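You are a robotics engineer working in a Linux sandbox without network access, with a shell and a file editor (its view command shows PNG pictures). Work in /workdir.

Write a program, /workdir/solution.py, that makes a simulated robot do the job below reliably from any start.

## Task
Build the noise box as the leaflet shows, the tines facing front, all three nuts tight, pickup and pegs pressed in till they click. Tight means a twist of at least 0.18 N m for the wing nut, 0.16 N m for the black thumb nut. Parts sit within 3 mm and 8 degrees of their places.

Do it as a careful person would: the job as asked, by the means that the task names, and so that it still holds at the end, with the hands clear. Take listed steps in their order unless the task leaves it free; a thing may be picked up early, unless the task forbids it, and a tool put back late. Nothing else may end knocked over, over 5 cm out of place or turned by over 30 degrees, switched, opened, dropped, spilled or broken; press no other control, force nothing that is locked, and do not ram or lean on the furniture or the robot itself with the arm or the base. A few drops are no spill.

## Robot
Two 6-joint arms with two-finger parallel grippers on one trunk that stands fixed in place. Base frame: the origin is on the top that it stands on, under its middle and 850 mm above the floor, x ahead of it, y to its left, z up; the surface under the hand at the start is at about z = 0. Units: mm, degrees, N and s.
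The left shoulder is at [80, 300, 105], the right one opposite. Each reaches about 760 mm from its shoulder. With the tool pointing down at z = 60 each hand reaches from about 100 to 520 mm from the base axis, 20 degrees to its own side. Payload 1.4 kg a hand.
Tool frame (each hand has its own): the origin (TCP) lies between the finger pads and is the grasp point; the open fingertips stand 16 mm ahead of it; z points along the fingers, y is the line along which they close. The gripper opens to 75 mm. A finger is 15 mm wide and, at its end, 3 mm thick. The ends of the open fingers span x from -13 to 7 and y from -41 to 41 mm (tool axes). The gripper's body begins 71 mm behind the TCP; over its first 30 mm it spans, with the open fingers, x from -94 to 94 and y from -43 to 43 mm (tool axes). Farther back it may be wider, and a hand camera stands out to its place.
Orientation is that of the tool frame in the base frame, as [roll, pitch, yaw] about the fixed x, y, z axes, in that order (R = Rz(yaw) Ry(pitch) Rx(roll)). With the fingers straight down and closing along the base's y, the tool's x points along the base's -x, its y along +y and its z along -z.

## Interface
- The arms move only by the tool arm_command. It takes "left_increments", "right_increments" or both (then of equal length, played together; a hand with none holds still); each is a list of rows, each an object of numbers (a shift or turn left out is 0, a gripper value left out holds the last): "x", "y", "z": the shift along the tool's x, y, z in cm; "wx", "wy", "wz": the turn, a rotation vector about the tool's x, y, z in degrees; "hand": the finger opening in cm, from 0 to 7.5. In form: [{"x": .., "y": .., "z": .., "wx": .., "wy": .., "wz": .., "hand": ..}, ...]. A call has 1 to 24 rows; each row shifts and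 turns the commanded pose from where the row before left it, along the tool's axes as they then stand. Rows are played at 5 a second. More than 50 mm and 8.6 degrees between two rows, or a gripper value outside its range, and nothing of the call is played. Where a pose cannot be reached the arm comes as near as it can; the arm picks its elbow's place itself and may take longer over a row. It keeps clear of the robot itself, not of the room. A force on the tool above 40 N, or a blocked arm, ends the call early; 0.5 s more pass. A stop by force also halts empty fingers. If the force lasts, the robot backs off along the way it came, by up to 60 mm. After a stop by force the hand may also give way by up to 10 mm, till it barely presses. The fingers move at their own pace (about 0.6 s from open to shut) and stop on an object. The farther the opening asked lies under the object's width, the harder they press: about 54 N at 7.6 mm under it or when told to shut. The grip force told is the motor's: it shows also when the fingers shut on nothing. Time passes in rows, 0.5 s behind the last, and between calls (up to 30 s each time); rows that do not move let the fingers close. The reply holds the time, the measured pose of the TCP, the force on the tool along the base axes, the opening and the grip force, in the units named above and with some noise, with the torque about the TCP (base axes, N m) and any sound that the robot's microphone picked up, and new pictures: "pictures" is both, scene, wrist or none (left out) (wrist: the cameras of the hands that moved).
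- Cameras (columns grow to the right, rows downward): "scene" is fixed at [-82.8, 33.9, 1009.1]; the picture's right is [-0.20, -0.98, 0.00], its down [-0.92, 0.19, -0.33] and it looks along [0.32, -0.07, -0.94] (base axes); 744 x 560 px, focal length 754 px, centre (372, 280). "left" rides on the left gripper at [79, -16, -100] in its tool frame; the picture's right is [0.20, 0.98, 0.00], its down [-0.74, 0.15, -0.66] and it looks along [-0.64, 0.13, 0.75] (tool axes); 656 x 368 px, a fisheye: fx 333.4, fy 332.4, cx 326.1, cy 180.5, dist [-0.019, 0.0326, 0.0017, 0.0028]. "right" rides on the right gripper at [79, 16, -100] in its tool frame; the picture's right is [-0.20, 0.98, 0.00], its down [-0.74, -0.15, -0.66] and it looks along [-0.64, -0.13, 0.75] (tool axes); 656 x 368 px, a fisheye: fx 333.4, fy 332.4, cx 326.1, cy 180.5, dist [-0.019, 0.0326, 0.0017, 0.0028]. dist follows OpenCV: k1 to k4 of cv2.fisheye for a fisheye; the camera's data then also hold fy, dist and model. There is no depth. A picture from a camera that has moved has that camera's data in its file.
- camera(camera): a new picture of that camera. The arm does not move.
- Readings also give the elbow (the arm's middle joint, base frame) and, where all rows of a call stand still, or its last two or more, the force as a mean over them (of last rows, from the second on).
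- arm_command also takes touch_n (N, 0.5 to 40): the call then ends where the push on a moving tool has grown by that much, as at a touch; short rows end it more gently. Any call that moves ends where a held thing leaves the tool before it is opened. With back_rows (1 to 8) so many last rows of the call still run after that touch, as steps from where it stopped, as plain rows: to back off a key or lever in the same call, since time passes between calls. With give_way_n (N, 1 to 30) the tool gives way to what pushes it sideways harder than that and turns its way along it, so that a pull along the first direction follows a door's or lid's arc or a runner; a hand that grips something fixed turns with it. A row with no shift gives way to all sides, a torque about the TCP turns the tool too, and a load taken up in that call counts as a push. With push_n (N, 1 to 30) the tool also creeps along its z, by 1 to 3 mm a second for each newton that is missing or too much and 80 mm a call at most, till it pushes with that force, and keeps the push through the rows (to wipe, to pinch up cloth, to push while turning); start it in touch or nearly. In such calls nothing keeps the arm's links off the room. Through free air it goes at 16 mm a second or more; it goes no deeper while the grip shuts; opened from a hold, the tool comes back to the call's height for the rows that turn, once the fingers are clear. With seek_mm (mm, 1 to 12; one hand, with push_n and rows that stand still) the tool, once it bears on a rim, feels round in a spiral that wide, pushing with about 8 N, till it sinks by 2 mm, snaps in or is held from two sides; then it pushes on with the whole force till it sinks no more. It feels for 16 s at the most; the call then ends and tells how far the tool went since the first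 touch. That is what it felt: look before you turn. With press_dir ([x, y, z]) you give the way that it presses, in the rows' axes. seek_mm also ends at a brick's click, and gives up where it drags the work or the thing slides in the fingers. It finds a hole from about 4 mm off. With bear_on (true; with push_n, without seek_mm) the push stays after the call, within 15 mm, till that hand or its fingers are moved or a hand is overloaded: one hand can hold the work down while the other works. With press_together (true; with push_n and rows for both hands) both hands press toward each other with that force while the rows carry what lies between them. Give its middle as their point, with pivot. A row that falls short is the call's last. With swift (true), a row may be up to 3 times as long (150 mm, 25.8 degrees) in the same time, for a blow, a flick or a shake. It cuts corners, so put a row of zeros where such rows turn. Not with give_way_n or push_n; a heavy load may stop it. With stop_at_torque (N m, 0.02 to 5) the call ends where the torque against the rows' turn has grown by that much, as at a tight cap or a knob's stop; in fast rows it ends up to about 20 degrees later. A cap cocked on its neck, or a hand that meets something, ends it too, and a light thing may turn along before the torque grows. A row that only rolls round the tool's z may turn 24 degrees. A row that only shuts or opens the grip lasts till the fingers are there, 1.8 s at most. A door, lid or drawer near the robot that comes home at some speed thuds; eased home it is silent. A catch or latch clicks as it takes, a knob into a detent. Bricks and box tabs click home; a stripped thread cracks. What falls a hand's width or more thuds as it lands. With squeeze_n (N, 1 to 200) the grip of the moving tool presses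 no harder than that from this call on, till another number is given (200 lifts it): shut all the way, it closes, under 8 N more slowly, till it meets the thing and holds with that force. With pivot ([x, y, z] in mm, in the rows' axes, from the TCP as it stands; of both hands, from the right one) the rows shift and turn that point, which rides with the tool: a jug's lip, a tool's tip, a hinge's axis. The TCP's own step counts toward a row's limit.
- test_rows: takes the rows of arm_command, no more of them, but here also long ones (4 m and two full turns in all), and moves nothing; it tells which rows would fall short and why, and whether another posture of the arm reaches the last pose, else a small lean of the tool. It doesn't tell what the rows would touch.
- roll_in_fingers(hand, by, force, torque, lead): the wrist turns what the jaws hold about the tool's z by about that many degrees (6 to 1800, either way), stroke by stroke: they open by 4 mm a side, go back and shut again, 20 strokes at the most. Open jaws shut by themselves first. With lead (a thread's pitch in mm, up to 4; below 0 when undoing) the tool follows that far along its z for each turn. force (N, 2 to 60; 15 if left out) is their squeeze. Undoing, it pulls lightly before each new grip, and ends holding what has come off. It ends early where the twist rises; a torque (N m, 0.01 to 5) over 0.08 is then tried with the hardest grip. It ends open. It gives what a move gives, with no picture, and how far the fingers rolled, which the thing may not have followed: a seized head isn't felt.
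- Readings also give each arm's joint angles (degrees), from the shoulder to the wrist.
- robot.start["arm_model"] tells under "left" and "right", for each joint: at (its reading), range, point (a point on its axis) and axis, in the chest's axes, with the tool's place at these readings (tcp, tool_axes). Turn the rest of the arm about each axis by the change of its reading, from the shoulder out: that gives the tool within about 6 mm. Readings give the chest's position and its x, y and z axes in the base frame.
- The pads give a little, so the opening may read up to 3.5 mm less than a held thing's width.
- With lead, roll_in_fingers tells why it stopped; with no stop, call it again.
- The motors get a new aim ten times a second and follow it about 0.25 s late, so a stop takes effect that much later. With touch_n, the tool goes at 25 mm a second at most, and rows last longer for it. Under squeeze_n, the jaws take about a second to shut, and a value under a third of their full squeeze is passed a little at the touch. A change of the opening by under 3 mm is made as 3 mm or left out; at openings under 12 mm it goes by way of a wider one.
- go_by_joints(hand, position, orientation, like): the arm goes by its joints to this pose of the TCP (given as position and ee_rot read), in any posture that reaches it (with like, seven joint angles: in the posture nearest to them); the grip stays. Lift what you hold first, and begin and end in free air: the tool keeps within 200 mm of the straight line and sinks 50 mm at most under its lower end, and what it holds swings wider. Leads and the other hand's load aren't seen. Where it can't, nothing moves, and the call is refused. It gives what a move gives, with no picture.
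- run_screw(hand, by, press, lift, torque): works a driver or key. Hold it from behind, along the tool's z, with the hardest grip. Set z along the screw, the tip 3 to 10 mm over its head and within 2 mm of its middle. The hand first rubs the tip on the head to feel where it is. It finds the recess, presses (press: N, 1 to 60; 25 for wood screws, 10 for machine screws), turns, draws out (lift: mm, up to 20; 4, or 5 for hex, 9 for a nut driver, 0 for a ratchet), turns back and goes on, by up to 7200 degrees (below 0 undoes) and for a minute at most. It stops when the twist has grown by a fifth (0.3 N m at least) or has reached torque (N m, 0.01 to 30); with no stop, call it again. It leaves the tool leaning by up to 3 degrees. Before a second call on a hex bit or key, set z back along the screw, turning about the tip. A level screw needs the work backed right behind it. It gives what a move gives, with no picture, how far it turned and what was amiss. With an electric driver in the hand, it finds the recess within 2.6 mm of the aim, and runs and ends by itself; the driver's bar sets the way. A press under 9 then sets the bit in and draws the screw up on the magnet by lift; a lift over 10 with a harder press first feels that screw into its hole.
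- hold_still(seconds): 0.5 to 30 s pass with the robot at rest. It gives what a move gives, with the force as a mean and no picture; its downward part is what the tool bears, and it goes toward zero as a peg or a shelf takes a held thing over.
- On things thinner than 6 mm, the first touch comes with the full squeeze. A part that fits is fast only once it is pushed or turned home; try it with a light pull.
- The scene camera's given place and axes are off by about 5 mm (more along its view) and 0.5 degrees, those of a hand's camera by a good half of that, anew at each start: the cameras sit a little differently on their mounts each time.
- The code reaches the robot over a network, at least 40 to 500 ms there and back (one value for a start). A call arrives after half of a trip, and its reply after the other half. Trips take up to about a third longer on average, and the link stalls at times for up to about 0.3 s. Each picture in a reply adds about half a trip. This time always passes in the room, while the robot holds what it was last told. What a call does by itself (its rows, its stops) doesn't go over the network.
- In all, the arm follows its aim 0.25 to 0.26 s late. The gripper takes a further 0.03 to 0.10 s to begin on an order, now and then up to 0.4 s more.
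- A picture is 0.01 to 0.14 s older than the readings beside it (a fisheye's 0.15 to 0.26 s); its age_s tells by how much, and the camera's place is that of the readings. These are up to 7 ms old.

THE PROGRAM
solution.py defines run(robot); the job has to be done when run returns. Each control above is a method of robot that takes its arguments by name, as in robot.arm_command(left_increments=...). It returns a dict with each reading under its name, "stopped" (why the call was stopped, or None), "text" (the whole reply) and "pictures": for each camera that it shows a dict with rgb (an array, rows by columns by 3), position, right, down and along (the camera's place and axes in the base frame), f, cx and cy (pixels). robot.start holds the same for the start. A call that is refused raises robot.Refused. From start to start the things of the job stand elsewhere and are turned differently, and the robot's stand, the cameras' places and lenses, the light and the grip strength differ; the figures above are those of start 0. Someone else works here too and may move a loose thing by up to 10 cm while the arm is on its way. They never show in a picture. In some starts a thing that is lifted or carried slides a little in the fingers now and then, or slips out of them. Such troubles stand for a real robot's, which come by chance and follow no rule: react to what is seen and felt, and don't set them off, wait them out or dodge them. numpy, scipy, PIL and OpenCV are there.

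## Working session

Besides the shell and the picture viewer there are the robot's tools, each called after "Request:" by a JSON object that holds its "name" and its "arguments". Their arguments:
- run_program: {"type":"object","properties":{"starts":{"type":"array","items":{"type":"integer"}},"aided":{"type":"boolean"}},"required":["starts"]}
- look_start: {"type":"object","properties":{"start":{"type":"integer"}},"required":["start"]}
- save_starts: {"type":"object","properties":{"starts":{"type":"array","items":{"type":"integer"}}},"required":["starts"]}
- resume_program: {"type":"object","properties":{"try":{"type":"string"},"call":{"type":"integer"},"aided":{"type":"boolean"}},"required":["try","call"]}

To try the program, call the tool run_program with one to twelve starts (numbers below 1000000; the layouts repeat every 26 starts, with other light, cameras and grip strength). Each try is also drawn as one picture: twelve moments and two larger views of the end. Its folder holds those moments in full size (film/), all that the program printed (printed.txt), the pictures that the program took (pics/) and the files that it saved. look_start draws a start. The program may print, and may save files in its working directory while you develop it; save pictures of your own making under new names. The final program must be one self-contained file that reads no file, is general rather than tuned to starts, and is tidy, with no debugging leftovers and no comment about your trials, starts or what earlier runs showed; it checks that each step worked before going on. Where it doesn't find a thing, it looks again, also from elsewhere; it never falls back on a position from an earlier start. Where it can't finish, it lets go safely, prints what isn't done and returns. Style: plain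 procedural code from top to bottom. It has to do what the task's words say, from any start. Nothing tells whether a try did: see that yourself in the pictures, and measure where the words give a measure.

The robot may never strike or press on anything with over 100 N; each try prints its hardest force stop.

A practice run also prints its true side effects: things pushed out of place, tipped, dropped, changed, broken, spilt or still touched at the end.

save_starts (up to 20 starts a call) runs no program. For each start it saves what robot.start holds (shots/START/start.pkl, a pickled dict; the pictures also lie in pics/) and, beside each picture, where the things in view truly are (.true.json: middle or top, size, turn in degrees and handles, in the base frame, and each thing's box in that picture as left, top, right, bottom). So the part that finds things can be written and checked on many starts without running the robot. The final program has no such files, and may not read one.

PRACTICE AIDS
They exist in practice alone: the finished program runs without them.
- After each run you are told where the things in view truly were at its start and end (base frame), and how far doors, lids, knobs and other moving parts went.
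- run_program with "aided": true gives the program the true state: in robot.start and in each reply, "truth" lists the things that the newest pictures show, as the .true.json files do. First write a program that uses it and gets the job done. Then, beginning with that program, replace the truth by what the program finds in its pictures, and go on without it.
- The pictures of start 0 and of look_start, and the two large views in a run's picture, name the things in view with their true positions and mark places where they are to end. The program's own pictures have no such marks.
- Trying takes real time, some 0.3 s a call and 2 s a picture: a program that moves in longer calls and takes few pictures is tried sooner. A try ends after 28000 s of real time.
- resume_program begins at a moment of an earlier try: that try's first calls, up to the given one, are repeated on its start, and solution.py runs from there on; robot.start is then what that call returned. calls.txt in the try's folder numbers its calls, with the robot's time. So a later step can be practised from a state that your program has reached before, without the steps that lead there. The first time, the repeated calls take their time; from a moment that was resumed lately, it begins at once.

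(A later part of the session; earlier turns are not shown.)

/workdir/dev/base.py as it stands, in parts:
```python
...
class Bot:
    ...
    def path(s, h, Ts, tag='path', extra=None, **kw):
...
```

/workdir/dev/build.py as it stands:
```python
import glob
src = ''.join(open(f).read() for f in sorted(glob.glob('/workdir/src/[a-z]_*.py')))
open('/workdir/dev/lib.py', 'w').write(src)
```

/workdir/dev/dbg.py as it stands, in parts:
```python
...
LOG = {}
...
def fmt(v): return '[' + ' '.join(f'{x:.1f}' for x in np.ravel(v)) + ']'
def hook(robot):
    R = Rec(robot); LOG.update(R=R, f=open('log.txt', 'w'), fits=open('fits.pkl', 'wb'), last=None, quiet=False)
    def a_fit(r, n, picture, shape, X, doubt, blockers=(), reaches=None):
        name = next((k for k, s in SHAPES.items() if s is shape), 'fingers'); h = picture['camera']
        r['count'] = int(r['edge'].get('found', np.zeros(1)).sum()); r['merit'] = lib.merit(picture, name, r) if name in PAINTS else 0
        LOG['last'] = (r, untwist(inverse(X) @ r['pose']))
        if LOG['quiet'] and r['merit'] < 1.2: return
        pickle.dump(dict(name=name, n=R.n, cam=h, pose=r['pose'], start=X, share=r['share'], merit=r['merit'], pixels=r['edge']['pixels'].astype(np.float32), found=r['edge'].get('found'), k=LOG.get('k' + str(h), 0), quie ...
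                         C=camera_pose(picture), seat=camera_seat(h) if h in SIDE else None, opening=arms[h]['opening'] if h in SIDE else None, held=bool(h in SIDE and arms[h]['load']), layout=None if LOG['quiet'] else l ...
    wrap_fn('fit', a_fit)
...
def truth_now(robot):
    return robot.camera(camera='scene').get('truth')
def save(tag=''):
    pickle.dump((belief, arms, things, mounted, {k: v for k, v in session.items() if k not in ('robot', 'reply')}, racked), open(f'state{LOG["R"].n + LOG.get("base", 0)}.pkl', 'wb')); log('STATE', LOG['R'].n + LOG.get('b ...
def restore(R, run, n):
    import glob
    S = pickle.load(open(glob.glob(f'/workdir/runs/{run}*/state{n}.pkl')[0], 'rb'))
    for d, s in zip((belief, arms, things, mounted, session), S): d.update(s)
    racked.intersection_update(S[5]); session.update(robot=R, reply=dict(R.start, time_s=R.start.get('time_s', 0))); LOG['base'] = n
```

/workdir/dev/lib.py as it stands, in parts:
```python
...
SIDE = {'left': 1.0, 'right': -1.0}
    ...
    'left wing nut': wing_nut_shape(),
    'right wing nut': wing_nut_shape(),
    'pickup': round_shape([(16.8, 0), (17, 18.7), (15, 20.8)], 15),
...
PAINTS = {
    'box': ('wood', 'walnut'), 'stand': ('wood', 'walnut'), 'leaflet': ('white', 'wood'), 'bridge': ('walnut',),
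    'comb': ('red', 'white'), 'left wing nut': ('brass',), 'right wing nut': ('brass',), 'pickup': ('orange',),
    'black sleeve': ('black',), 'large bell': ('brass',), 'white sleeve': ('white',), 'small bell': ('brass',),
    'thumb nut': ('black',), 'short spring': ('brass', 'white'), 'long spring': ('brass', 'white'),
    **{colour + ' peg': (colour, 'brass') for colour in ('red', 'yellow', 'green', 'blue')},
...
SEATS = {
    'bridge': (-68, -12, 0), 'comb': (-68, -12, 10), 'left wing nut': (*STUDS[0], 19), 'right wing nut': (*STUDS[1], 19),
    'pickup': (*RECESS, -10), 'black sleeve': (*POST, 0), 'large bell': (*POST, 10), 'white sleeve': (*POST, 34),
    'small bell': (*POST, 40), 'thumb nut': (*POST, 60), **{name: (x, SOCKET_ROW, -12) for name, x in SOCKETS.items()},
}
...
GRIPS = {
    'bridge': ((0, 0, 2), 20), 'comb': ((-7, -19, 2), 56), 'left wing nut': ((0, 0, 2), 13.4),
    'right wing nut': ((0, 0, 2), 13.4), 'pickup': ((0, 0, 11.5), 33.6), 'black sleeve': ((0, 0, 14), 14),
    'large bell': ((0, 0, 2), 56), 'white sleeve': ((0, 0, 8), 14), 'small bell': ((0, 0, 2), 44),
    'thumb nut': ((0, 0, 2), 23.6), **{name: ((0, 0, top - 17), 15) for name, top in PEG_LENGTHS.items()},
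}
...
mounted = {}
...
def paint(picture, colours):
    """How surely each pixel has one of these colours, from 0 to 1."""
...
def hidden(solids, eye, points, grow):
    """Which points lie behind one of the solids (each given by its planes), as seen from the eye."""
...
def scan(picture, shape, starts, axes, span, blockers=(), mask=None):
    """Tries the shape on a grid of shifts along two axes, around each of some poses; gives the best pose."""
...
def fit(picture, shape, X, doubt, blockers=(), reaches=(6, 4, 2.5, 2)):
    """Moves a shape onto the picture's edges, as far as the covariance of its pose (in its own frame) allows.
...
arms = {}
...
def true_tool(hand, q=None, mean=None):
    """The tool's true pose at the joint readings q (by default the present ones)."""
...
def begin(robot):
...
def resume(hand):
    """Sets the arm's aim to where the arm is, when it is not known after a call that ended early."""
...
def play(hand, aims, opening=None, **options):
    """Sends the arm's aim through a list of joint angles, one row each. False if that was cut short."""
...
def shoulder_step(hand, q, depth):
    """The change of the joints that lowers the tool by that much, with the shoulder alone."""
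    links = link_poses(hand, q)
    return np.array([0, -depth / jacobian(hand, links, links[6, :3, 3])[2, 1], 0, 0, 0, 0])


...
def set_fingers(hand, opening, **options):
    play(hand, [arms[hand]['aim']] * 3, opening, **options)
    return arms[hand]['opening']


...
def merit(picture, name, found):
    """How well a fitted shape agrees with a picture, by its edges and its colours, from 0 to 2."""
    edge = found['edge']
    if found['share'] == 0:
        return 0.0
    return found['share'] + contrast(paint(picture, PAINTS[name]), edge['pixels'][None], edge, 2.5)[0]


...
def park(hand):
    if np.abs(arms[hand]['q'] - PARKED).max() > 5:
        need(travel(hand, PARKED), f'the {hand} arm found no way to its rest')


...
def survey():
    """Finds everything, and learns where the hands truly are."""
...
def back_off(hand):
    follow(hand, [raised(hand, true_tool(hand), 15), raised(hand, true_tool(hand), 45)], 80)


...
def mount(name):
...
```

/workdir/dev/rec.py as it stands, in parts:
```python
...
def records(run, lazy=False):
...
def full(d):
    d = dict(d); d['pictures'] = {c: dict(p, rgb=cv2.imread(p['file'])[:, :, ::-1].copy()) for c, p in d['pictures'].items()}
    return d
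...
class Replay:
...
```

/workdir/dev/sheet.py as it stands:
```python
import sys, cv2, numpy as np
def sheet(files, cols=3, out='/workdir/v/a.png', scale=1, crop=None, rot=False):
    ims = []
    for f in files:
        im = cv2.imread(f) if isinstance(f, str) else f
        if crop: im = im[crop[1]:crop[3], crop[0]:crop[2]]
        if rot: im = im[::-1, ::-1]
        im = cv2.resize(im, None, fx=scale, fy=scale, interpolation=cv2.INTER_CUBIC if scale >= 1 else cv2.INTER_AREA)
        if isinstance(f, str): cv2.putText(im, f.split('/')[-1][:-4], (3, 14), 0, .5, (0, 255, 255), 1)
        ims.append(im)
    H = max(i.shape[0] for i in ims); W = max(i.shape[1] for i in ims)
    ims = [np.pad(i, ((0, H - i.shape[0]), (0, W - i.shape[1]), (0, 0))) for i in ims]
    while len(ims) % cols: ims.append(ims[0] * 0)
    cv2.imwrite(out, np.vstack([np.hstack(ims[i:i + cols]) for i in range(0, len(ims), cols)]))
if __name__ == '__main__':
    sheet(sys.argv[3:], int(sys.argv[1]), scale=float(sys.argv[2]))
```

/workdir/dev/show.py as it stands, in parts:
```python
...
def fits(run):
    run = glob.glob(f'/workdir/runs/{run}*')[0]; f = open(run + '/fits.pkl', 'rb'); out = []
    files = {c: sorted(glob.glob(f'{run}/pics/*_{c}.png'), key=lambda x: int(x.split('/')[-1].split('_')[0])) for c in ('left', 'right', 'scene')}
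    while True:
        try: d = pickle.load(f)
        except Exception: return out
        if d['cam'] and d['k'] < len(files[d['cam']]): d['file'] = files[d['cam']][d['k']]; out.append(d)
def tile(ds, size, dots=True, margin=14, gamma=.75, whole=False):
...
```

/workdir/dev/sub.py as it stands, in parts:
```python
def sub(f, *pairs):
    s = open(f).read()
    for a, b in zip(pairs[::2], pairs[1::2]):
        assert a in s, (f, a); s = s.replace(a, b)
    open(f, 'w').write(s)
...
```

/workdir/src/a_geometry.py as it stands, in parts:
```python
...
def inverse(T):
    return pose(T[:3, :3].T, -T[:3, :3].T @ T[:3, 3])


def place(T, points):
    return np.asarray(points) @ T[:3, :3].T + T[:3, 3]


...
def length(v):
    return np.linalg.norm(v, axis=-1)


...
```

```bash
cd /workdir/dev; cat > rp.py <<'E'
"""replay from a saved state"""
from dbg import *
from rec import *
import os
def replay(run, n):
    R = Replay(run); os.makedirs('/tmp/rp', exist_ok=True); os.chdir('/tmp/rp')
    LOG.update(R=R, f=sys.stdout, fits=open('fits.pkl', 'wb'), last=None, quiet=False)
    R.n = n; R.start = full(R.R[max(k for k in range(n + 1) if 'time_s' in R.R[k][2] and R.R[k][0] != 'camera')][2]); restore(R, run, n); LOG['base'] = 0
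    return R
E
cat > r2.py <<'E'
from rp import *
R = replay('020_start3', 232)
n0 = lib.nudge
def nudge_(hand, wish):
    q = arms[hand]['q'].copy(); st = arms[hand]['stick'].copy(); sl = arms[hand]['slack'].copy(); n0(hand, wish)
    print(R.n, 'wish', fmt(wish*10), 'got', fmt(10*(arms[hand]['q'] - q)), 'stick', fmt(10*st[(wish > 0).astype(int), np.arange(6)]))
lib.nudge = nudge_
try: lib.mount('right wing nut')
except (RuntimeError, End) as e: print(e)
E
python3 r2.py
```

```text
240 wish [0.0 0.0 19.5 -12.6 -2.3 2.8] got [-0.5 0.2 12.2 -9.8 -3.2 2.8] stick [0.0 0.9 -1.5 1.7 -0.1 -0.2]
241 wish [0.0 4.3 0.0 3.3 0.0 -1.7] got [-1.1 9.8 -9.9 9.1 0.0 -2.1] stick [0.0 0.8 0.0 0.6 -0.4 0.1]
242 wish [0.0 0.0 0.0 3.5 0.0 0.0] got [-0.0 0.6 -2.1 3.5 -0.3 -0.0] stick [0.0 0.9 0.0 -0.9 -0.4 0.1]
243 wish [0.0 0.0 0.0 2.0 0.8 0.0] got [1.2 -0.3 -4.9 2.3 0.9 0.6] stick [0.0 0.9 0.0 -0.9 -0.4 0.1]
244 wish [0.0 4.5 0.0 3.7 0.0 -1.2] got [-0.6 8.9 -9.2 4.7 -0.6 -1.3] stick [0.0 -0.7 0.0 -1.0 -0.4 0.1]
245 wish [0.0 0.0 0.0 7.0 0.0 -1.0] got [-0.4 0.4 -3.9 7.9 0.1 -0.7] stick [0.0 0.9 0.0 -1.6 -0.4 0.2]
248 wish [0.0 -1.8 0.0 2.5 0.0 1.5] got [0.2 0.2 -2.3 3.1 -0.3 3.1] stick [0.0 0.9 0.0 -2.0 -0.4 -0.2]
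249 wish [0.0 0.0 0.0 2.0 0.0 -1.3] got [-0.5 -0.1 -2.2 2.0 -0.2 -0.7] stick [0.0 1.9 0.0 -2.0 -0.4 0.4]
250 wish [0.0 0.0 0.0 2.0 0.0 -2.0] got [0.4 0.3 -6.7 3.9 0.3 -1.3] stick [0.0 1.9 0.0 -2.1 -0.4 0.8]
251 wish [0.0 4.7 0.0 3.8 0.0 0.0] got [1.0 7.6 -8.7 4.5 -0.1 -0.0] stick [0.0 -2.2 0.0 -3.0 -0.4 1.2]
252 wish [0.0 2.5 0.0 6.7 0.0 0.0] got [-0.5 2.5 -12.2 9.8 -0.2 -0.2] stick [0.0 -3.5 0.0 -3.3 -0.4 1.2]
255 wish [0.0 0.0 0.0 4.0 0.0 1.6] got [-0.6 0.2 -4.0 3.1 -0.1 1.2] stick [0.0 1.9 0.0 -3.5 -0.4 -1.0]
256 wish [0.0 0.0 0.0 5.1 0.0 -1.1] got [-0.1 0.4 -8.1 6.2 0.3 -2.1] stick [0.0 1.9 0.0 -2.8 -0.4 1.2]
257 wish [0.0 0.0 9.2 -2.1 0.0 1.2] got [0.1 -0.0 -2.0 -3.1 0.0 0.6] stick [0.0 1.9 0.0 3.2 -0.4 -0.7]
258 wish [0.0 0.0 11.4 0.0 0.0 1.0] got [0.1 0.3 0.1 1.1 -0.4 0.5] stick [0.0 1.9 1.5 2.9 -0.4 -0.2]
259 wish [0.0 0.0 10.7 0.0 0.0 0.0] got [0.4 0.2 0.0 0.7 0.5 0.2] stick [0.0 1.9 3.0 2.9 -0.4 0.9]
the fingers do not get round the right wing nut
```

```bash
cd /workdir/dev; cat > r3.py <<'E'
from rp import *
run = sys.argv[1]
R = replay(run, 32 if len(sys.argv) < 3 else int(sys.argv[2]))
f0 = lib.follow
def follow_(hand, corners, *a, **k):
    r = f0(hand, corners, *a, **k)
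    print(R.n, hand, r, 'q-aim', fmt(10*(arms[hand]['q'] - arms[hand]['aim'])))
    return r
lib.follow = follow_
try:
    for n in SEATS: lib.mount(n)
except (RuntimeError, End) as e: print(e)
E
python3 r3.py 020_start3 | awk 'NR<14 || /right/'; python3 - <<'E'
from rec import *
R=[r for r in records('020_start3') if r[0]!='mark']
last=None
for i,(n,kw,d) in enumerate(R[60:236],60):
    if 'right_position' in d:
        p=np.array(d['right_position'])
        if last is None or np.abs(p-last).max()>0.35: print(i,n,list(kw)[:2],p,d['right_joint angles'])
        last=p
E
```

```text
60 arm_command ['right_increments'] [229.5  69.7  63.6] [65.4, 32.7, 0.0, 75.5, 63.6, 85.9, -16.5]
62 arm_command ['right_increments'] [229.1  69.8  63.5] [65.5, 32.6, 0.0, 75.6, 63.5, 86.0, -16.5]
63 arm_command ['right_increments'] [230.2  69.6 108.7] [65.4, 32.7, 0.0, 65.3, 73.7, 86.0, -16.6]
65 arm_command ['right_increments'] [ 291.6 -299.4  351.6] [-0.1, -25.7, 0.0, 80.1, 73.8, 89.7, 0.3]
94 arm_command ['left_increments'] [ 291.2 -299.5  350.6] [-0.1, -25.6, 0.0, 80.1, 74.0, 89.7, 0.3]
116 arm_command ['left_increments', 'stop_at_torque'] [ 291.1 -299.8  349.7] [-0.1, -25.5, 0.0, 80.1, 74.1, 89.8, 0.3]
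133 arm_command ['left_increments', 'stop_at_torque'] [ 291.  -300.   349.4] [-0.2, -25.4, 0.0, 80.0, 74.3, 89.8, 0.2]
234 arm_command ['right_increments'] [408.9 -68.2  78.8] [31.1, 44.0, 0.0, 54.1, 80.6, 88.9, 20.2]Traceback (most recent call last):
  File "/workdir/dev/r3.py", line 3, in <module>
    R = replay(run, 32 if len(sys.argv) < 3 else int(sys.argv[2]))
  File "/workdir/dev/rp.py", line 8, in replay
    R.n = n; R.start = full(R.R[max(k for k in range(n + 1) if 'time_s' in R.R[k][2] and R.R[k][0] != 'camera')][2]); restore(R, run, n); LOG['base'] = 0
                                                                                                                      ~~~~~~~^^^^^^^^^^^
  File "/workdir/dev/dbg.py", line 72, in restore
    S = pickle.load(open(glob.glob(f'/workdir/runs/{run}*/state{n}.pkl')[0], 'rb'))
                         ~~~~~~~~~~~~~~~~~~~~~~~~~~~~~~~~~~~~~~~~~~~~~~~^^^
IndexError: list index out of range
```

```bash
cd /workdir/dev; for s in 3 6 17; do echo start $s; n=$(grep -m1 STATE ../runs/020_start$s/log.txt | awk '{print $4}'); python3 r3.py 020_start$s $n | awk '/right/ && (NR<12 || NR>40)' | head -24; done
```

```text
start 3
34 right True q-aim [-0.1 0.1 1.8 2.3 -1.6 -0.6]
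36 right True q-aim [-1.3 -1.5 4.1 0.4 -3.4 0.2]
38 right True q-aim [-2.7 -1.8 1.4 0.2 -2.7 -0.7]
45 right True q-aim [-0.7 10.0 -3.4 2.8 -0.7 0.2]
47 right True q-aim [1.4 -2.5 0.2 1.9 -6.0 -2.3]
60 right True q-aim [0.8 0.2 -4.8 8.0 3.1 0.6]
63 right True q-aim [-0.7 0.6 1.9 -1.2 0.2 0.0]
65 right True q-aim [-1.2 -6.2 2.8 -12.5 -2.8 3.3]
234 right True q-aim [-1.7 2.2 -13.6 1.3 6.4 1.1]
236 right True q-aim [-1.9 -2.0 -13.8 7.6 0.2 1.5]
238 right True q-aim [-0.5 -2.1 -8.0 3.7 0.4 -1.4]
247 right True q-aim [0.2 9.7 -9.3 6.5 0.3 -1.5]
254 right True q-aim [-0.4 11.2 -12.8 7.4 -0.1 -1.6]
the fingers do not get round the right wing nut
start 6
33 right True q-aim [1.4 -2.4 -0.3 0.7 0.9 1.7]
35 right True q-aim [0.9 -7.1 5.4 -1.5 1.1 2.5]
37 right True q-aim [0.3 -2.5 0.9 1.9 0.8 2.7]
45 right True q-aim [-0.2 6.7 -1.4 1.3 -0.6 0.2]
48 right True q-aim [-2.5 5.0 -10.6 5.4 -2.7 3.7]
50 right True q-aim [-2.3 5.8 -3.5 0.2 -0.2 1.5]
53 right True q-aim [-1.1 12.3 1.4 -0.3 0.9 1.4]
71 right True q-aim [1.1 13.8 -0.7 1.4 0.7 -0.4]
78 right True q-aim [-1.4 -0.8 -6.3 11.2 -1.0 -1.4]
80 right True q-aim [-0.9 -1.1 -13.3 18.8 -2.2 -1.0]
83 right True q-aim [-1.1 -3.9 0.3 2.0 -0.9 -0.7]
263 right True q-aim [-1.1 -19.1 20.5 -16.3 -10.8 7.9]
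265 right True q-aim [-1.5 16.3 22.5 -8.4 -1.1 2.1]
267 right True q-aim [-2.8 2.2 9.9 11.1 -2.1 0.0]
284 right True q-aim [-0.1 -11.4 12.1 -2.9 -0.0 0.0]
287 right True q-aim [-0.7 -4.3 -1.9 4.0 -1.4 10.4]
289 right True q-aim [0.3 0.6 4.3 -0.4 -2.2 2.6]
297 right True q-aim [1.9 -1.4 -7.7 8.8 2.1 -3.2]
300 right True q-aim [-0.4 10.3 -0.2 2.7 1.5 5.9]
307 right True q-aim [1.9 -4.8 0.1 1.6 -0.2 -5.5]
310 right True q-aim [0.6 10.0 0.7 2.4 -5.8 5.8]
315 right True q-aim [2.5 -5.3 1.0 2.0 -4.6 -3.3]
318 right True q-aim [0.2 6.3 5.6 0.1 -5.4 3.3]
323 right True q-aim [1.6 -6.5 3.4 -1.6 -5.4 -3.0]
start 17
38 right True q-aim [0.3 0.2 3.6 -1.0 -0.5 -0.2]
40 right True q-aim [-0.0 1.2 1.2 1.5 -1.4 2.9]
42 right True q-aim [-0.5 2.1 1.4 0.6 -0.5 2.8]
48 right True q-aim [-0.7 6.2 -3.1 3.8 0.1 0.2]
51 right True q-aim [-1.1 -0.2 5.3 1.6 9.9 9.6]
62 right True q-aim [-1.9 -0.7 -3.6 6.8 -4.6 -1.7]
65 right True q-aim [0.3 5.7 1.8 -0.2 -0.7 0.3]
67 right True q-aim [3.1 -0.7 -7.4 1.1 3.1 2.0]
240 right True q-aim [-3.4 -0.6 -0.4 3.8 6.7 -0.4]
242 right True q-aim [-5.6 2.7 -7.2 5.2 -1.0 0.7]
244 right True q-aim [-3.9 0.6 -3.4 2.7 0.2 -0.4]
258 right True q-aim [-0.3 10.6 -7.8 2.2 -0.3 -0.4]
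261 right True q-aim [-3.2 2.4 -2.4 1.1 -0.2 2.7]
264 right True q-aim [0.3 -1.3 1.8 -0.5 -1.9 -1.4]
273 right True q-aim [-2.1 -1.9 -6.0 7.9 -9.5 -6.6]
276 right True q-aim [-4.6 6.5 0.5 1.9 -7.0 0.1]
282 right True q-aim [-3.6 -1.1 -6.3 7.0 -5.8 -10.5]
285 right True q-aim [-6.1 8.3 0.0 3.5 -5.4 -0.9]
292 right True q-aim [-2.8 -3.5 -2.8 2.8 -7.5 -10.2]
295 right True q-aim [-6.1 6.8 0.9 2.2 -6.1 -1.0]
300 right True q-aim [-4.0 -3.1 -3.3 3.7 -7.1 -10.1]
303 right True q-aim [-4.2 8.2 1.8 0.8 -5.7 -0.7]
310 right True q-aim [-4.8 -2.0 -4.2 3.0 -8.5 -12.3]
313 right True q-aim [-4.9 7.9 2.1 0.7 -5.7 -1.3]
```

```bash
cd /workdir; ls runs/020_start17 | head -30; grep -h heard -r runs/0*/calls.txt | head; tail -8 runs/020_start17/calls.txt | cut -c1-250; cat > dev/exp9.py <<'E'
from dbg import *
def run(robot):
    R = hook(robot); restore(R, '020_start17', 444)
    def tr():
        r = R.camera(camera='right'); print([t for t in r['truth'] if 'pickup' in t['name'] or 'body' in t['name']], session['reply']['right_wrist_force'], session['reply']['right_position'], [l for l in session['reply']['text'].split('\n') if 'heard' in l])
    tr()
    for d in (4, 4, 4, 4):
        play('right', [arms['right']['aim'] + shoulder_step('right', arms['right']['q'], -d)] * 4); tr()
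E
cat > solution.py <<'E'
import sys; sys.path.insert(0, '/workdir/dev')
from exp9 import run
E
```

```text
calls.txt
film
film.png
fits.pkl
log.txt
pics
printed.txt
rec.pkl
solution.py
state238.pkl
state37.pkl
state413.pkl
state444.pkl
state66.pkl
state98.pkl
437 1092.9 s camera
438 1095.7 s arm_command
439 1095.9 s camera
440 1099.4 s arm_command
441 1102.6 s arm_command
442 1105.8 s arm_command
443 1108.9 s arm_command
444 1110.0 s go_by_joints
```

Request:
{"name": "resume_program", "arguments": {"try": "020_start17", "call": 444, "aided": true}}

```text
start 17: the program ran to its end; ended at 1118 s after 9 calls; force stops 0; side effects: nb pickup is still touched; picture: runs/021_start17/film.png
truly, at the start (base frame, mm): noise box body middle [215.0, -33.0, 55.0], turned -108.0 degrees; walnut bridge middle [386.0, -333.0, 5.0], turned -76.0 degrees; tine comb middle [398.0, 61.0, 5.0], turned -97.0 degrees; long black sleeve middle [137.0, -235.0, 15.0], turned -115.0 degrees; large bell middle [217.0, -289.0, 12.0], turned -65.0 degrees; short white sleeve middle [224.0, -211.0, 11.0], turned -98.0 degrees; small bell middle [319.0, -341.0, 10.0], turned -93.0 degrees; wing nut middle [414.0, -38.0, 9.0], turned -46.0 degrees; wing nut middle [388.0, -122.0, 9.0], turned 14.0 degrees; orange pickup middle [387.0, -196.0, 11.0], turned -97.0 degrees; black thumb nut middle [296.0, -228.0, 5.0], turned -99.0 degrees; short spring peg middle [268.0, 231.0, 36.0], turned -54.0 degrees; long spring peg middle [277.0, 293.0, 50.0], turned -54.0 degrees; red tone peg middle [206.0, 240.0, 35.0], turned -54.0 degrees; yellow tone peg middle [303.0, 257.0, 43.0], turned -54.0 degrees; green tone peg middle [232.0, 205.0, 51.0], turned -54.0 degrees
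truly, at the end (base frame, mm): noise box body middle [215.0, -32.0, 55.0], turned -108.0 degrees; walnut bridge middle [225.0, 35.0, 48.0], turned 72.0 degrees; tine comb middle [202.0, 44.0, 57.0], turned -108.0 degrees; long black sleeve middle [137.0, -235.0, 15.0], turned -115.0 degrees; large bell middle [217.0, -289.0, 12.0], turned -65.0 degrees; short white sleeve middle [224.0, -211.0, 11.0], turned -98.0 degrees; small bell middle [319.0, -341.0, 10.0], turned -93.0 degrees; wing nut middle [234.0, 64.0, 70.0], turned 7.0 degrees; wing nut middle [215.0, 7.0, 70.0], turned -16.0 degrees; orange pickup middle [182.0, -36.0, 51.0], turned -36.0 degrees; short spring peg middle [268.0, 231.0, 36.0], turned -54.0 degrees; long spring peg middle [277.0, 293.0, 50.0], turned -54.0 degrees; red tone peg middle [206.0, 240.0, 35.0], turned -54.0 degrees; yellow tone peg middle [303.0, 257.0, 43.0], turned -54.0 degrees; green tone peg middle [232.0, 205.0, 51.0], turned -54.0 degrees; blue tone peg middle [241.0, 266.0, 59.0], turned -54.0 degrees
[{'name': 'noise box body', 'centre': [215.0, -32.0, 55.0], 'size': [260.0, 160.0, 110.0], 'yaw': -108.0, 'tilt': 0, 'foot_top_z': [0.0, 110.0]}, {'name': 'orange pickup', 'centre': [182.0, -36.0, 44.0], 'size': [34.0, 34.0, 21.0], 'yaw': -37.0, 'tilt': 2, 'foot_top_z': [33.0, 55.0]}] [1.1, -0.3, 4.5] [187.7, -61.8, 60.6] []
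[{'name': 'noise box body', 'centre': [215.0, -32.0, 55.0], 'size': [260.0, 160.0, 110.0], 'yaw': -108.0, 'tilt': 0, 'foot_top_z': [0.0, 110.0]}, {'name': 'orange pickup', 'centre': [182.0, -36.0, 45.0], 'size': [34.0, 34.0, 21.0], 'yaw': -37.0, 'tilt': 2, 'foot_top_z': [34.0, 56.0]}] [0.2, -0.3, 2.5] [187.8, -61.8, 61.7] []
[{'name': 'noise box body', 'centre': [215.0, -32.0, 55.0], 'size': [260.0, 160.0, 110.0], 'yaw': -108.0, 'tilt': 0, 'foot_top_z': [0.0, 110.0]}, {'name': 'orange pickup', 'centre': [182.0, -36.0, 45.0], 'size': [34.0, 34.0, 21.0], 'yaw': -36.0, 'tilt': 2, 'foot_top_z': [34.0, 56.0]}] [0.7, 0.2, 1.9] [187.7, -61.7, 61.9] []
[{'name': 'noise box body', 'centre': [215.0, -32.0, 55.0], 'size': [260.0, 160.0, 110.0], 'yaw': -108.0, 'tilt': 0, 'foot_top_z': [0.0, 110.0]}, {'name': 'orange pickup', 'centre': [182.0, -36.0, 45.0], 'size': [34.0, 34.0, 21.0], 'yaw': -36.0, 'tilt': 2, 'foot_top_z': [34.0, 56.0]}] [0.2, 1.0, -1.0] [187.6, -61.6, 62.1] []
[{'name': 'noise box body', 'centre': [215.0, -32.0, 55.0], 'size': [260.0, 160.0, 110.0], 'yaw': -108.0, 'tilt': 0, 'foot_top_z': [0.0, 110.0]}, {'name': 'orange pickup', 'centre': [182.0, -36.0, 51.0], 'size': [34.0, 34.0, 21.0], 'yaw': -36.0, 'tilt': 3, 'foot_top_z': [39.0, 62.0]}] [0.0, 1.1, -0.2] [187.6, -61.8, 67.1] []
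```

```bash
cd /workdir/dev; python3 - <<'E'
from show import *
ims=[]
for run,n in (('020_start13',64),('020_start13',67),('020_start6',482),('020_start6',485)):
    ds=[d for d in fits(run) if d['n']==n and not d['quiet']]
    ims.append(tile(ds,420,True,margin=40)); 
for run,n in (('020_start13',67),('020_start6',485)):
    ds=[d for d in fits(run) if d['n']==n and not d['quiet']]
    ims.append(tile(ds,420,False,margin=40)); 
sheet(ims,3)
E
```

```text
(no output)
```

View /workdir/v/a.png

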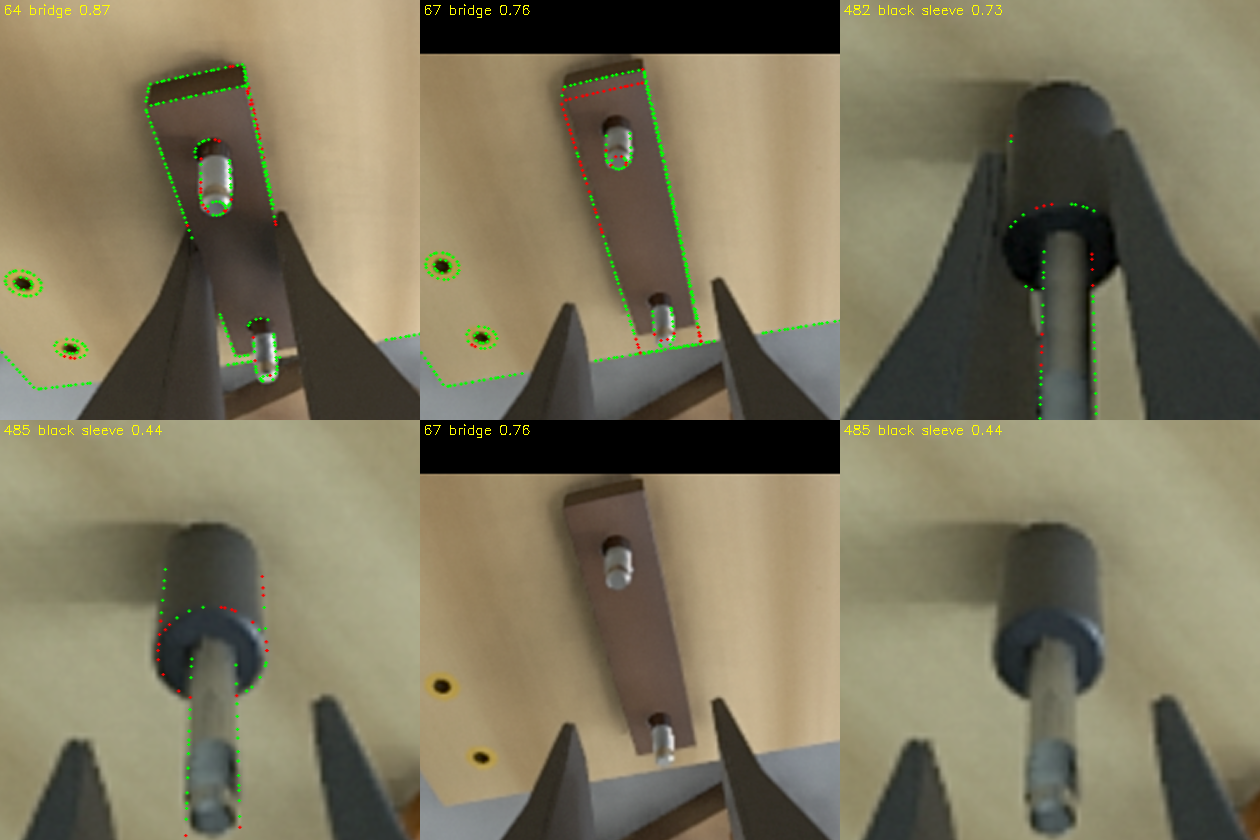

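```bash
cd /workdir; cat dev/sub.py; cat > /tmp/e.py <<'E'
import sys; sys.path.insert(0,'/workdir/dev')
from sub import sub, swap
sub('d_vision', """    for other, Y in blockers:
        k = k[~hidden(other['planes'], inverse(Y)[:3, 3], place(inverse(Y) @ X, shape['points'][k]), 1.0)]
""", """    short = shape['points'] + 3 * sight / length(sight)[:, None]
    for other, Y in blockers:
        k = k[~hidden(other['planes'], inverse(Y)[:3, 3], place(inverse(Y) @ X, short[k]), 1.0)]
""")
sub('c_parts', "'pickup': ((0, 0, 11.5), 33.6)", "'pickup': ((0, 0, 13.5), 33.6)")
sub('j_steps', """    park('left' if hand == 'right' else 'right')
""", """    park('left' if hand == 'right' else 'right')
    resume(hand)
""")
sub('i_seeing', """    start = scan(picture, shape, starts, box[:3, :2].T, 0, blockers, paint(picture, PAINTS[name]))
    found = fit(picture, shape, start, np.diag([0.1, 0.1, 1, 0.3, 0.3, min(turn, 3) + 0.01]) ** 2, blockers, (4, 2.5, 2))
""", """    start = scan(picture, shape, starts, box[:3, :2].T, 0, blockers, paint(picture, PAINTS[name]))
    doubt = np.diag([0.2, 0.2, 1, 0.4, 0.4, min(turn, 3) + 0.01]) ** 2
    found = max((fit(picture, shape, X, doubt, blockers, (4, 2.5, 2)) for X in (box @ mounted[name], start)),
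                key=lambda found: merit(picture, name, found))
""")
E
python3 /tmp/e.py; python3 dev/build.py
cat > dev/exp10.py <<'E'
from dbg import *
def run(robot):
    R = hook(robot); begin(R); lib.survey()
    names = list(SEATS)
    for group in [names[5:10], names[4:5]] + [[n] for n in names[10:]]:
        for name in group:
            save('before ' + name); ok = False
            for k in range(2):
                try: lib.mount(name); ok = True; break
                except RuntimeError as e:
                    print('FAILED', e, R.n)
                    if 'no longer' not in str(e): break
                    for h in SIDE:
                        if true_tool(h)[2, 3] < 150: lib.back_off(h)
            if not ok and name in mounted and not any(a['load'] for a in arms.values()) and 'seat' in 'seat':
                for h in SIDE:
                    lib.set_fingers(h, max(arms[h]['opening'], GRIPS[name][1] + 12))
                    if true_tool(h)[2, 3] < 200: lib.back_off(h)
            elif not ok: save('failed'); return
    for h in SIDE: lib.park(h)
    for t in truth_now(R): print(t['name'], t['foot_top_z'], t['tilt'], end='; ')
E
cat > solution.py <<'E'
import sys; sys.path.insert(0, '/workdir/dev')
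from exp10 import run
E
```

```text
def sub(f, *pairs):
    s = open(f).read()
    for a, b in zip(pairs[::2], pairs[1::2]):
        assert a in s, (f, a); s = s.replace(a, b)
    open(f, 'w').write(s)
def swap(f, name, text):
    """replace a whole top-level function"""
    import re
    s = open(f).read(); m = re.search(rf'^def {name}\(.*?(?=^\S|\Z)', s, re.S | re.M); assert m, name
    end = re.search(r'^\S', s[m.start() + 4:][s[m.start() + 4:].index('\n'):], re.M)
    stop = m.start() + 4 + s[m.start() + 4:].index('\n') + end.start() if end else len(s)
    open(f, 'w').write(s[:m.start()] + (text.strip('\n') + '\n\n\n' if text.strip() else '') + s[stop:])Traceback (most recent call last):
  File "/tmp/e.py", line 3, in <module>
    sub('d_vision', """    for other, Y in blockers:
    ~~~^^^^^^^^^^^^^^^^^^^^^^^^^^^^^^^^^^^^^^^^^^^^^
            k = k[~hidden(other['planes'], inverse(Y)[:3, 3], place(inverse(Y) @ X, shape['points'][k]), 1.0)]
            ^^^^^^^^^^^^^^^^^^^^^^^^^^^^^^^^^^^^^^^^^^^^^^^^^^^^^^^^^^^^^^^^^^^^^^^^^^^^^^^^^^^^^^^^^^^^^^^^^^
    ...<2 lines>...
            k = k[~hidden(other['planes'], inverse(Y)[:3, 3], place(inverse(Y) @ X, short[k]), 1.0)]
            ^^^^^^^^^^^^^^^^^^^^^^^^^^^^^^^^^^^^^^^^^^^^^^^^^^^^^^^^^^^^^^^^^^^^^^^^^^^^^^^^^^^^^^^^
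    """)
    ^^^^
  File "/workdir/dev/sub.py", line 2, in sub
    s = open(f).read()
        ~~~~^^^
FileNotFoundError: [Errno 2] No such file or directory: 'd_vision'
```

```bash
cd /workdir; sed -i 's|^    s = open(f).read()$|    f = path(f); s = open(f).read()|; s|^    s = open(f).read(); m = |    f = path(f); s = open(f).read(); m = |' dev/sub.py; echo 'def path(f): return f if "." in f else f"/workdir/src/{f}.py"' >> dev/sub.py; python3 /tmp/e.py; python3 dev/build.py; grep -n "short\[k\]\|13.5" dev/lib.py
```

```text
318:    'right wing nut': ((0, 0, 2), 13.4), 'pickup': ((0, 0, 13.5), 33.6), 'black sleeve': ((0, 0, 14), 14),
407:        k = k[~hidden(other['planes'], inverse(Y)[:3, 3], place(inverse(Y) @ X, short[k]), 1.0)]
```

Request:
{"name": "run_program", "arguments": {"starts": [3,6,13,17], "aided": true}}

```text
start 3: the program ran to its end; ended at 308 s after 171 calls; force stops 0; side effects: nb nut is still touched; picture: runs/022_start3/film.png
truly, at the start (base frame, mm): noise box body middle [232.0, 4.0, 55.0], turned -98.0 degrees; walnut bridge middle [408.0, -264.0, 5.0], turned -112.0 degrees; tine comb middle [404.0, 125.0, 5.0], turned -71.0 degrees; long black sleeve middle [89.0, -121.0, 15.0], turned -70.0 degrees; large bell middle [217.0, -316.0, 12.0], turned -125.0 degrees; short white sleeve middle [231.0, -246.0, 11.0], turned -97.0 degrees; small bell middle [339.0, -266.0, 10.0], turned -88.0 degrees; wing nut middle [417.0, 24.0, 9.0], turned -34.0 degrees; wing nut middle [402.0, -62.0, 9.0], turned 11.0 degrees; orange pickup middle [409.0, -145.0, 11.0], turned -88.0 degrees; black thumb nut middle [363.0, -166.0, 5.0], turned -82.0 degrees; short spring peg middle [239.0, 231.0, 36.0], turned -86.0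 degrees; long spring peg middle [279.0, 277.0, 50.0], turned -86.0 degrees; red tone peg middle [192.0, 272.0, 35.0], turned -86.0 degrees; yellow tone peg middle [282.0, 233.0, 43.0], turned -86.0 degrees; green tone peg middle [195.0, 228.0, 51.0], turned -86.0 degrees
truly, at the end (base frame, mm): noise box body middle [232.0, 4.0, 55.0], turned -98.0 degrees; walnut bridge middle [408.0, -264.0, 5.0], turned -112.0 degrees; tine comb middle [404.0, 125.0, 5.0], turned -71.0 degrees; long black sleeve middle [192.0, -77.0, 58.0], turned -168.0 degrees; large bell middle [192.0, -78.0, 64.0], turned -120.0 degrees; short white sleeve middle [193.0, -78.0, 87.0], turned -45.0 degrees; small bell middle [192.0, -78.0, 91.0], turned -23.0 degrees; wing nut middle [417.0, 24.0, 9.0], turned -34.0 degrees; wing nut middle [402.0, -62.0, 9.0], turned 11.0 degrees; orange pickup middle [409.0, -145.0, 11.0], turned -88.0 degrees; black thumb nut middle [192.0, -77.0, 115.0], turned 43.0 degrees; short spring peg middle [239.0, 231.0, 36.0], turned -86.0 degrees; long spring peg middle [279.0, 277.0, 50.0], turned -86.0 degrees; red tone peg middle [192.0, 272.0, 35.0], turned -86.0 degrees; yellow tone peg middle [282.0, 233.0, 43.0], turned -86.0 degrees; green tone peg middle [195.0, 228.0, 51.0], turned -86.0 degrees
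FAILED the thumb nut is not seen in the fingers 171

start 6: the program ran to its end; ended at 196 s after 90 calls; force stops 1, the hardest at 40 N; side effects: none; picture: runs/022_start6/film.png
truly, at the start (base frame, mm): noise box body middle [272.0, 15.0, 55.0], turned -90.0 degrees; walnut bridge middle [431.0, -280.0, 5.0], turned -90.0 degrees; tine comb middle [449.0, 58.0, 5.0], turned -89.0 degrees; long black sleeve middle [264.0, -177.0, 15.0], turned -119.0 degrees; large bell middle [166.0, -298.0, 12.0], turned -84.0 degrees; short white sleeve middle [196.0, -204.0, 11.0], turned -65.0 degrees; small bell middle [338.0, -284.0, 10.0], turned -104.0 degrees; wing nut middle [402.0, -33.0, 9.0], turned -7.0 degrees; wing nut middle [463.0, -25.0, 9.0], turned 36.0 degrees; orange pickup middle [383.0, -163.0, 11.0], turned -70.0 degrees; black thumb nut middle [272.0, -279.0, 5.0], turned -130.0 degrees; short spring peg middle [363.0, 203.0, 36.0], turned -75.0 degrees; long spring peg middle [392.0, 258.0, 51.0], turned -75.0 degrees; red tone peg middle [309.0, 234.0, 35.0], turned -75.0 degrees; yellow tone peg middle [406.0, 214.0, 43.0], turned -75.0 degrees; green tone peg middle [321.0, 191.0, 51.0], turned -75.0 degrees
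truly, at the end (base frame, mm): noise box body middle [272.0, 15.0, 55.0], turned -90.0 degrees; walnut bridge middle [431.0, -280.0, 5.0], turned -90.0 degrees; tine comb middle [449.0, 58.0, 5.0], turned -89.0 degrees; long black sleeve middle [243.0, -72.0, 58.0], turned -77.0 degrees; large bell middle [166.0, -298.0, 12.0], turned -84.0 degrees; short white sleeve middle [196.0, -204.0, 11.0], turned -65.0 degrees; small bell middle [338.0, -284.0, 10.0], turned -104.0 degrees; wing nut middle [402.0, -33.0, 9.0], turned -7.0 degrees; wing nut middle [463.0, -25.0, 9.0], turned 36.0 degrees; orange pickup middle [383.0, -163.0, 11.0], turned -70.0 degrees; black thumb nut middle [272.0, -279.0, 5.0], turned -130.0 degrees; short spring peg middle [363.0, 203.0, 36.0], turned -75.0 degrees; long spring peg middle [394.0, 257.0, 50.0], turned -76.0 degrees; red tone peg middle [309.0, 234.0, 35.0], turned -75.0 degrees; yellow tone peg middle [406.0, 214.0, 43.0], turned -75.0 degrees; green tone peg middle [321.0, 191.0, 51.0], turned -75.0 degrees
  !! call 79 arm_command stopped in row 6 (right hand): the force on the tool passed its limit at 40 N (the readings are from after the stop); the commanded pose is now the measured one []
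FAILED the fingers do not get round the large bell 90

start 13: the program ran to its end; ended at 144 s after 57 calls; force stops 0; side effects: nb sleeve low is still touched; picture: runs/022_start13/film.png
truly, at the start (base frame, mm): noise box body middle [203.0, -24.0, 55.0], turned -98.0 degrees; walnut bridge middle [452.0, -285.0, 5.0], turned -84.0 degrees; tine comb middle [367.0, 68.0, 5.0], turned -113.0 degrees; long black sleeve middle [201.0, -206.0, 15.0], turned -85.0 degrees; large bell middle [233.0, -297.0, 12.0], turned -99.0 degrees; short white sleeve middle [325.0, -134.0, 11.0], turned -89.0 degrees; small bell middle [329.0, -280.0, 10.0], turned -57.0 degrees; wing nut middle [392.0, -52.0, 9.0], turned 1.0 degrees; wing nut middle [384.0, -143.0, 9.0], turned 2.0 degrees; orange pickup middle [339.0, -84.0, 11.0], turned -92.0 degrees; black thumb nut middle [367.0, -197.0, 5.0], turned -111.0 degrees; short spring peg middle [240.0, 208.0, 36.0], turned -68.0 degrees; long spring peg middle [264.0, 265.0, 50.0], turned -68.0 degrees; red tone peg middle [183.0, 232.0, 35.0], turned -68.0 degrees; yellow tone peg middle [281.0, 225.0, 43.0], turned -68.0 degrees; green tone peg middle [199.0, 192.0, 51.0], turned -68.0 degrees
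truly, at the end (base frame, mm): noise box body middle [203.0, -24.0, 55.0], turned -98.0 degrees; walnut bridge middle [452.0, -285.0, 5.0], turned -84.0 degrees; tine comb middle [367.0, 68.0, 5.0], turned -113.0 degrees; long black sleeve middle [162.0, -105.0, 58.0], turned -5.0 degrees; large bell middle [233.0, -297.0, 12.0], turned -99.0 degrees; short white sleeve middle [325.0, -134.0, 11.0], turned -89.0 degrees; small bell middle [329.0, -280.0, 10.0], turned -57.0 degrees; wing nut middle [392.0, -52.0, 9.0], turned 1.0 degrees; wing nut middle [384.0, -143.0, 9.0], turned 2.0 degrees; orange pickup middle [339.0, -84.0, 11.0], turned -92.0 degrees; black thumb nut middle [367.0, -197.0, 5.0], turned -111.0 degrees; short spring peg middle [240.0, 208.0, 36.0], turned -68.0 degrees; long spring peg middle [264.0, 265.0, 50.0], turned -68.0 degrees; red tone peg middle [183.0, 232.0, 35.0], turned -68.0 degrees; yellow tone peg middle [281.0, 225.0, 43.0], turned -68.0 degrees; green tone peg middle [199.0, 192.0, 51.0], turned -68.0 degrees
FAILED the black sleeve is not seen in the fingers 57

start 17: the program ran to its end; ended at 92 s after 40 calls; force stops 0; side effects: none; picture: runs/022_start17/film.png
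truly, at the start (base frame, mm): noise box body middle [215.0, -33.0, 55.0], turned -108.0 degrees; walnut bridge middle [386.0, -333.0, 5.0], turned -76.0 degrees; tine comb middle [398.0, 61.0, 5.0], turned -97.0 degrees; long black sleeve middle [137.0, -235.0, 15.0], turned -115.0 degrees; large bell middle [217.0, -289.0, 12.0], turned -65.0 degrees; short white sleeve middle [224.0, -211.0, 11.0], turned -98.0 degrees; small bell middle [319.0, -341.0, 10.0], turned -93.0 degrees; wing nut middle [414.0, -38.0, 9.0], turned -46.0 degrees; wing nut middle [388.0, -122.0, 9.0], turned 14.0 degrees; orange pickup middle [387.0, -196.0, 11.0], turned -97.0 degrees; black thumb nut middle [296.0, -228.0, 5.0], turned -99.0 degrees; short spring peg middle [268.0, 231.0, 36.0], turned -54.0 degrees; long spring peg middle [277.0, 293.0, 50.0], turned -54.0 degrees; red tone peg middle [206.0, 240.0, 35.0], turned -54.0 degrees; yellow tone peg middle [303.0, 257.0, 43.0], turned -54.0 degrees; green tone peg middle [232.0, 205.0, 51.0], turned -54.0 degrees
truly, at the end (base frame, mm): noise box body middle [215.0, -33.0, 55.0], turned -108.0 degrees; walnut bridge middle [386.0, -333.0, 5.0], turned -76.0 degrees; tine comb middle [398.0, 61.0, 5.0], turned -97.0 degrees; long black sleeve middle [137.0, -235.0, 15.0], turned -115.0 degrees; large bell middle [217.0, -289.0, 12.0], turned -65.0 degrees; short white sleeve middle [224.0, -211.0, 11.0], turned -98.0 degrees; small bell middle [319.0, -341.0, 10.0], turned -93.0 degrees; wing nut middle [414.0, -38.0, 9.0], turned -46.0 degrees; wing nut middle [388.0, -122.0, 9.0], turned 14.0 degrees; orange pickup middle [387.0, -196.0, 11.0], turned -97.0 degrees; black thumb nut middle [296.0, -228.0, 5.0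], turned -99.0 degrees; short spring peg middle [268.0, 231.0, 36.0], turned -54.0 degrees; long spring peg middle [277.0, 293.0, 50.0], turned -54.0 degrees; red tone peg middle [206.0, 240.0, 35.0], turned -54.0 degrees; yellow tone peg middle [303.0, 257.0, 43.0], turned -54.0 degrees; green tone peg middle [232.0, 205.0, 51.0], turned -54.0 degrees
  !! call 39 arm_command None ["right hand out of reach, approached as far as the arm can: row 11 (row 11: the arm would meet the robot's body; short by 14.0 mm and 4.0 degrees)"]
FAILED there is no way to the black sleeve 40
```

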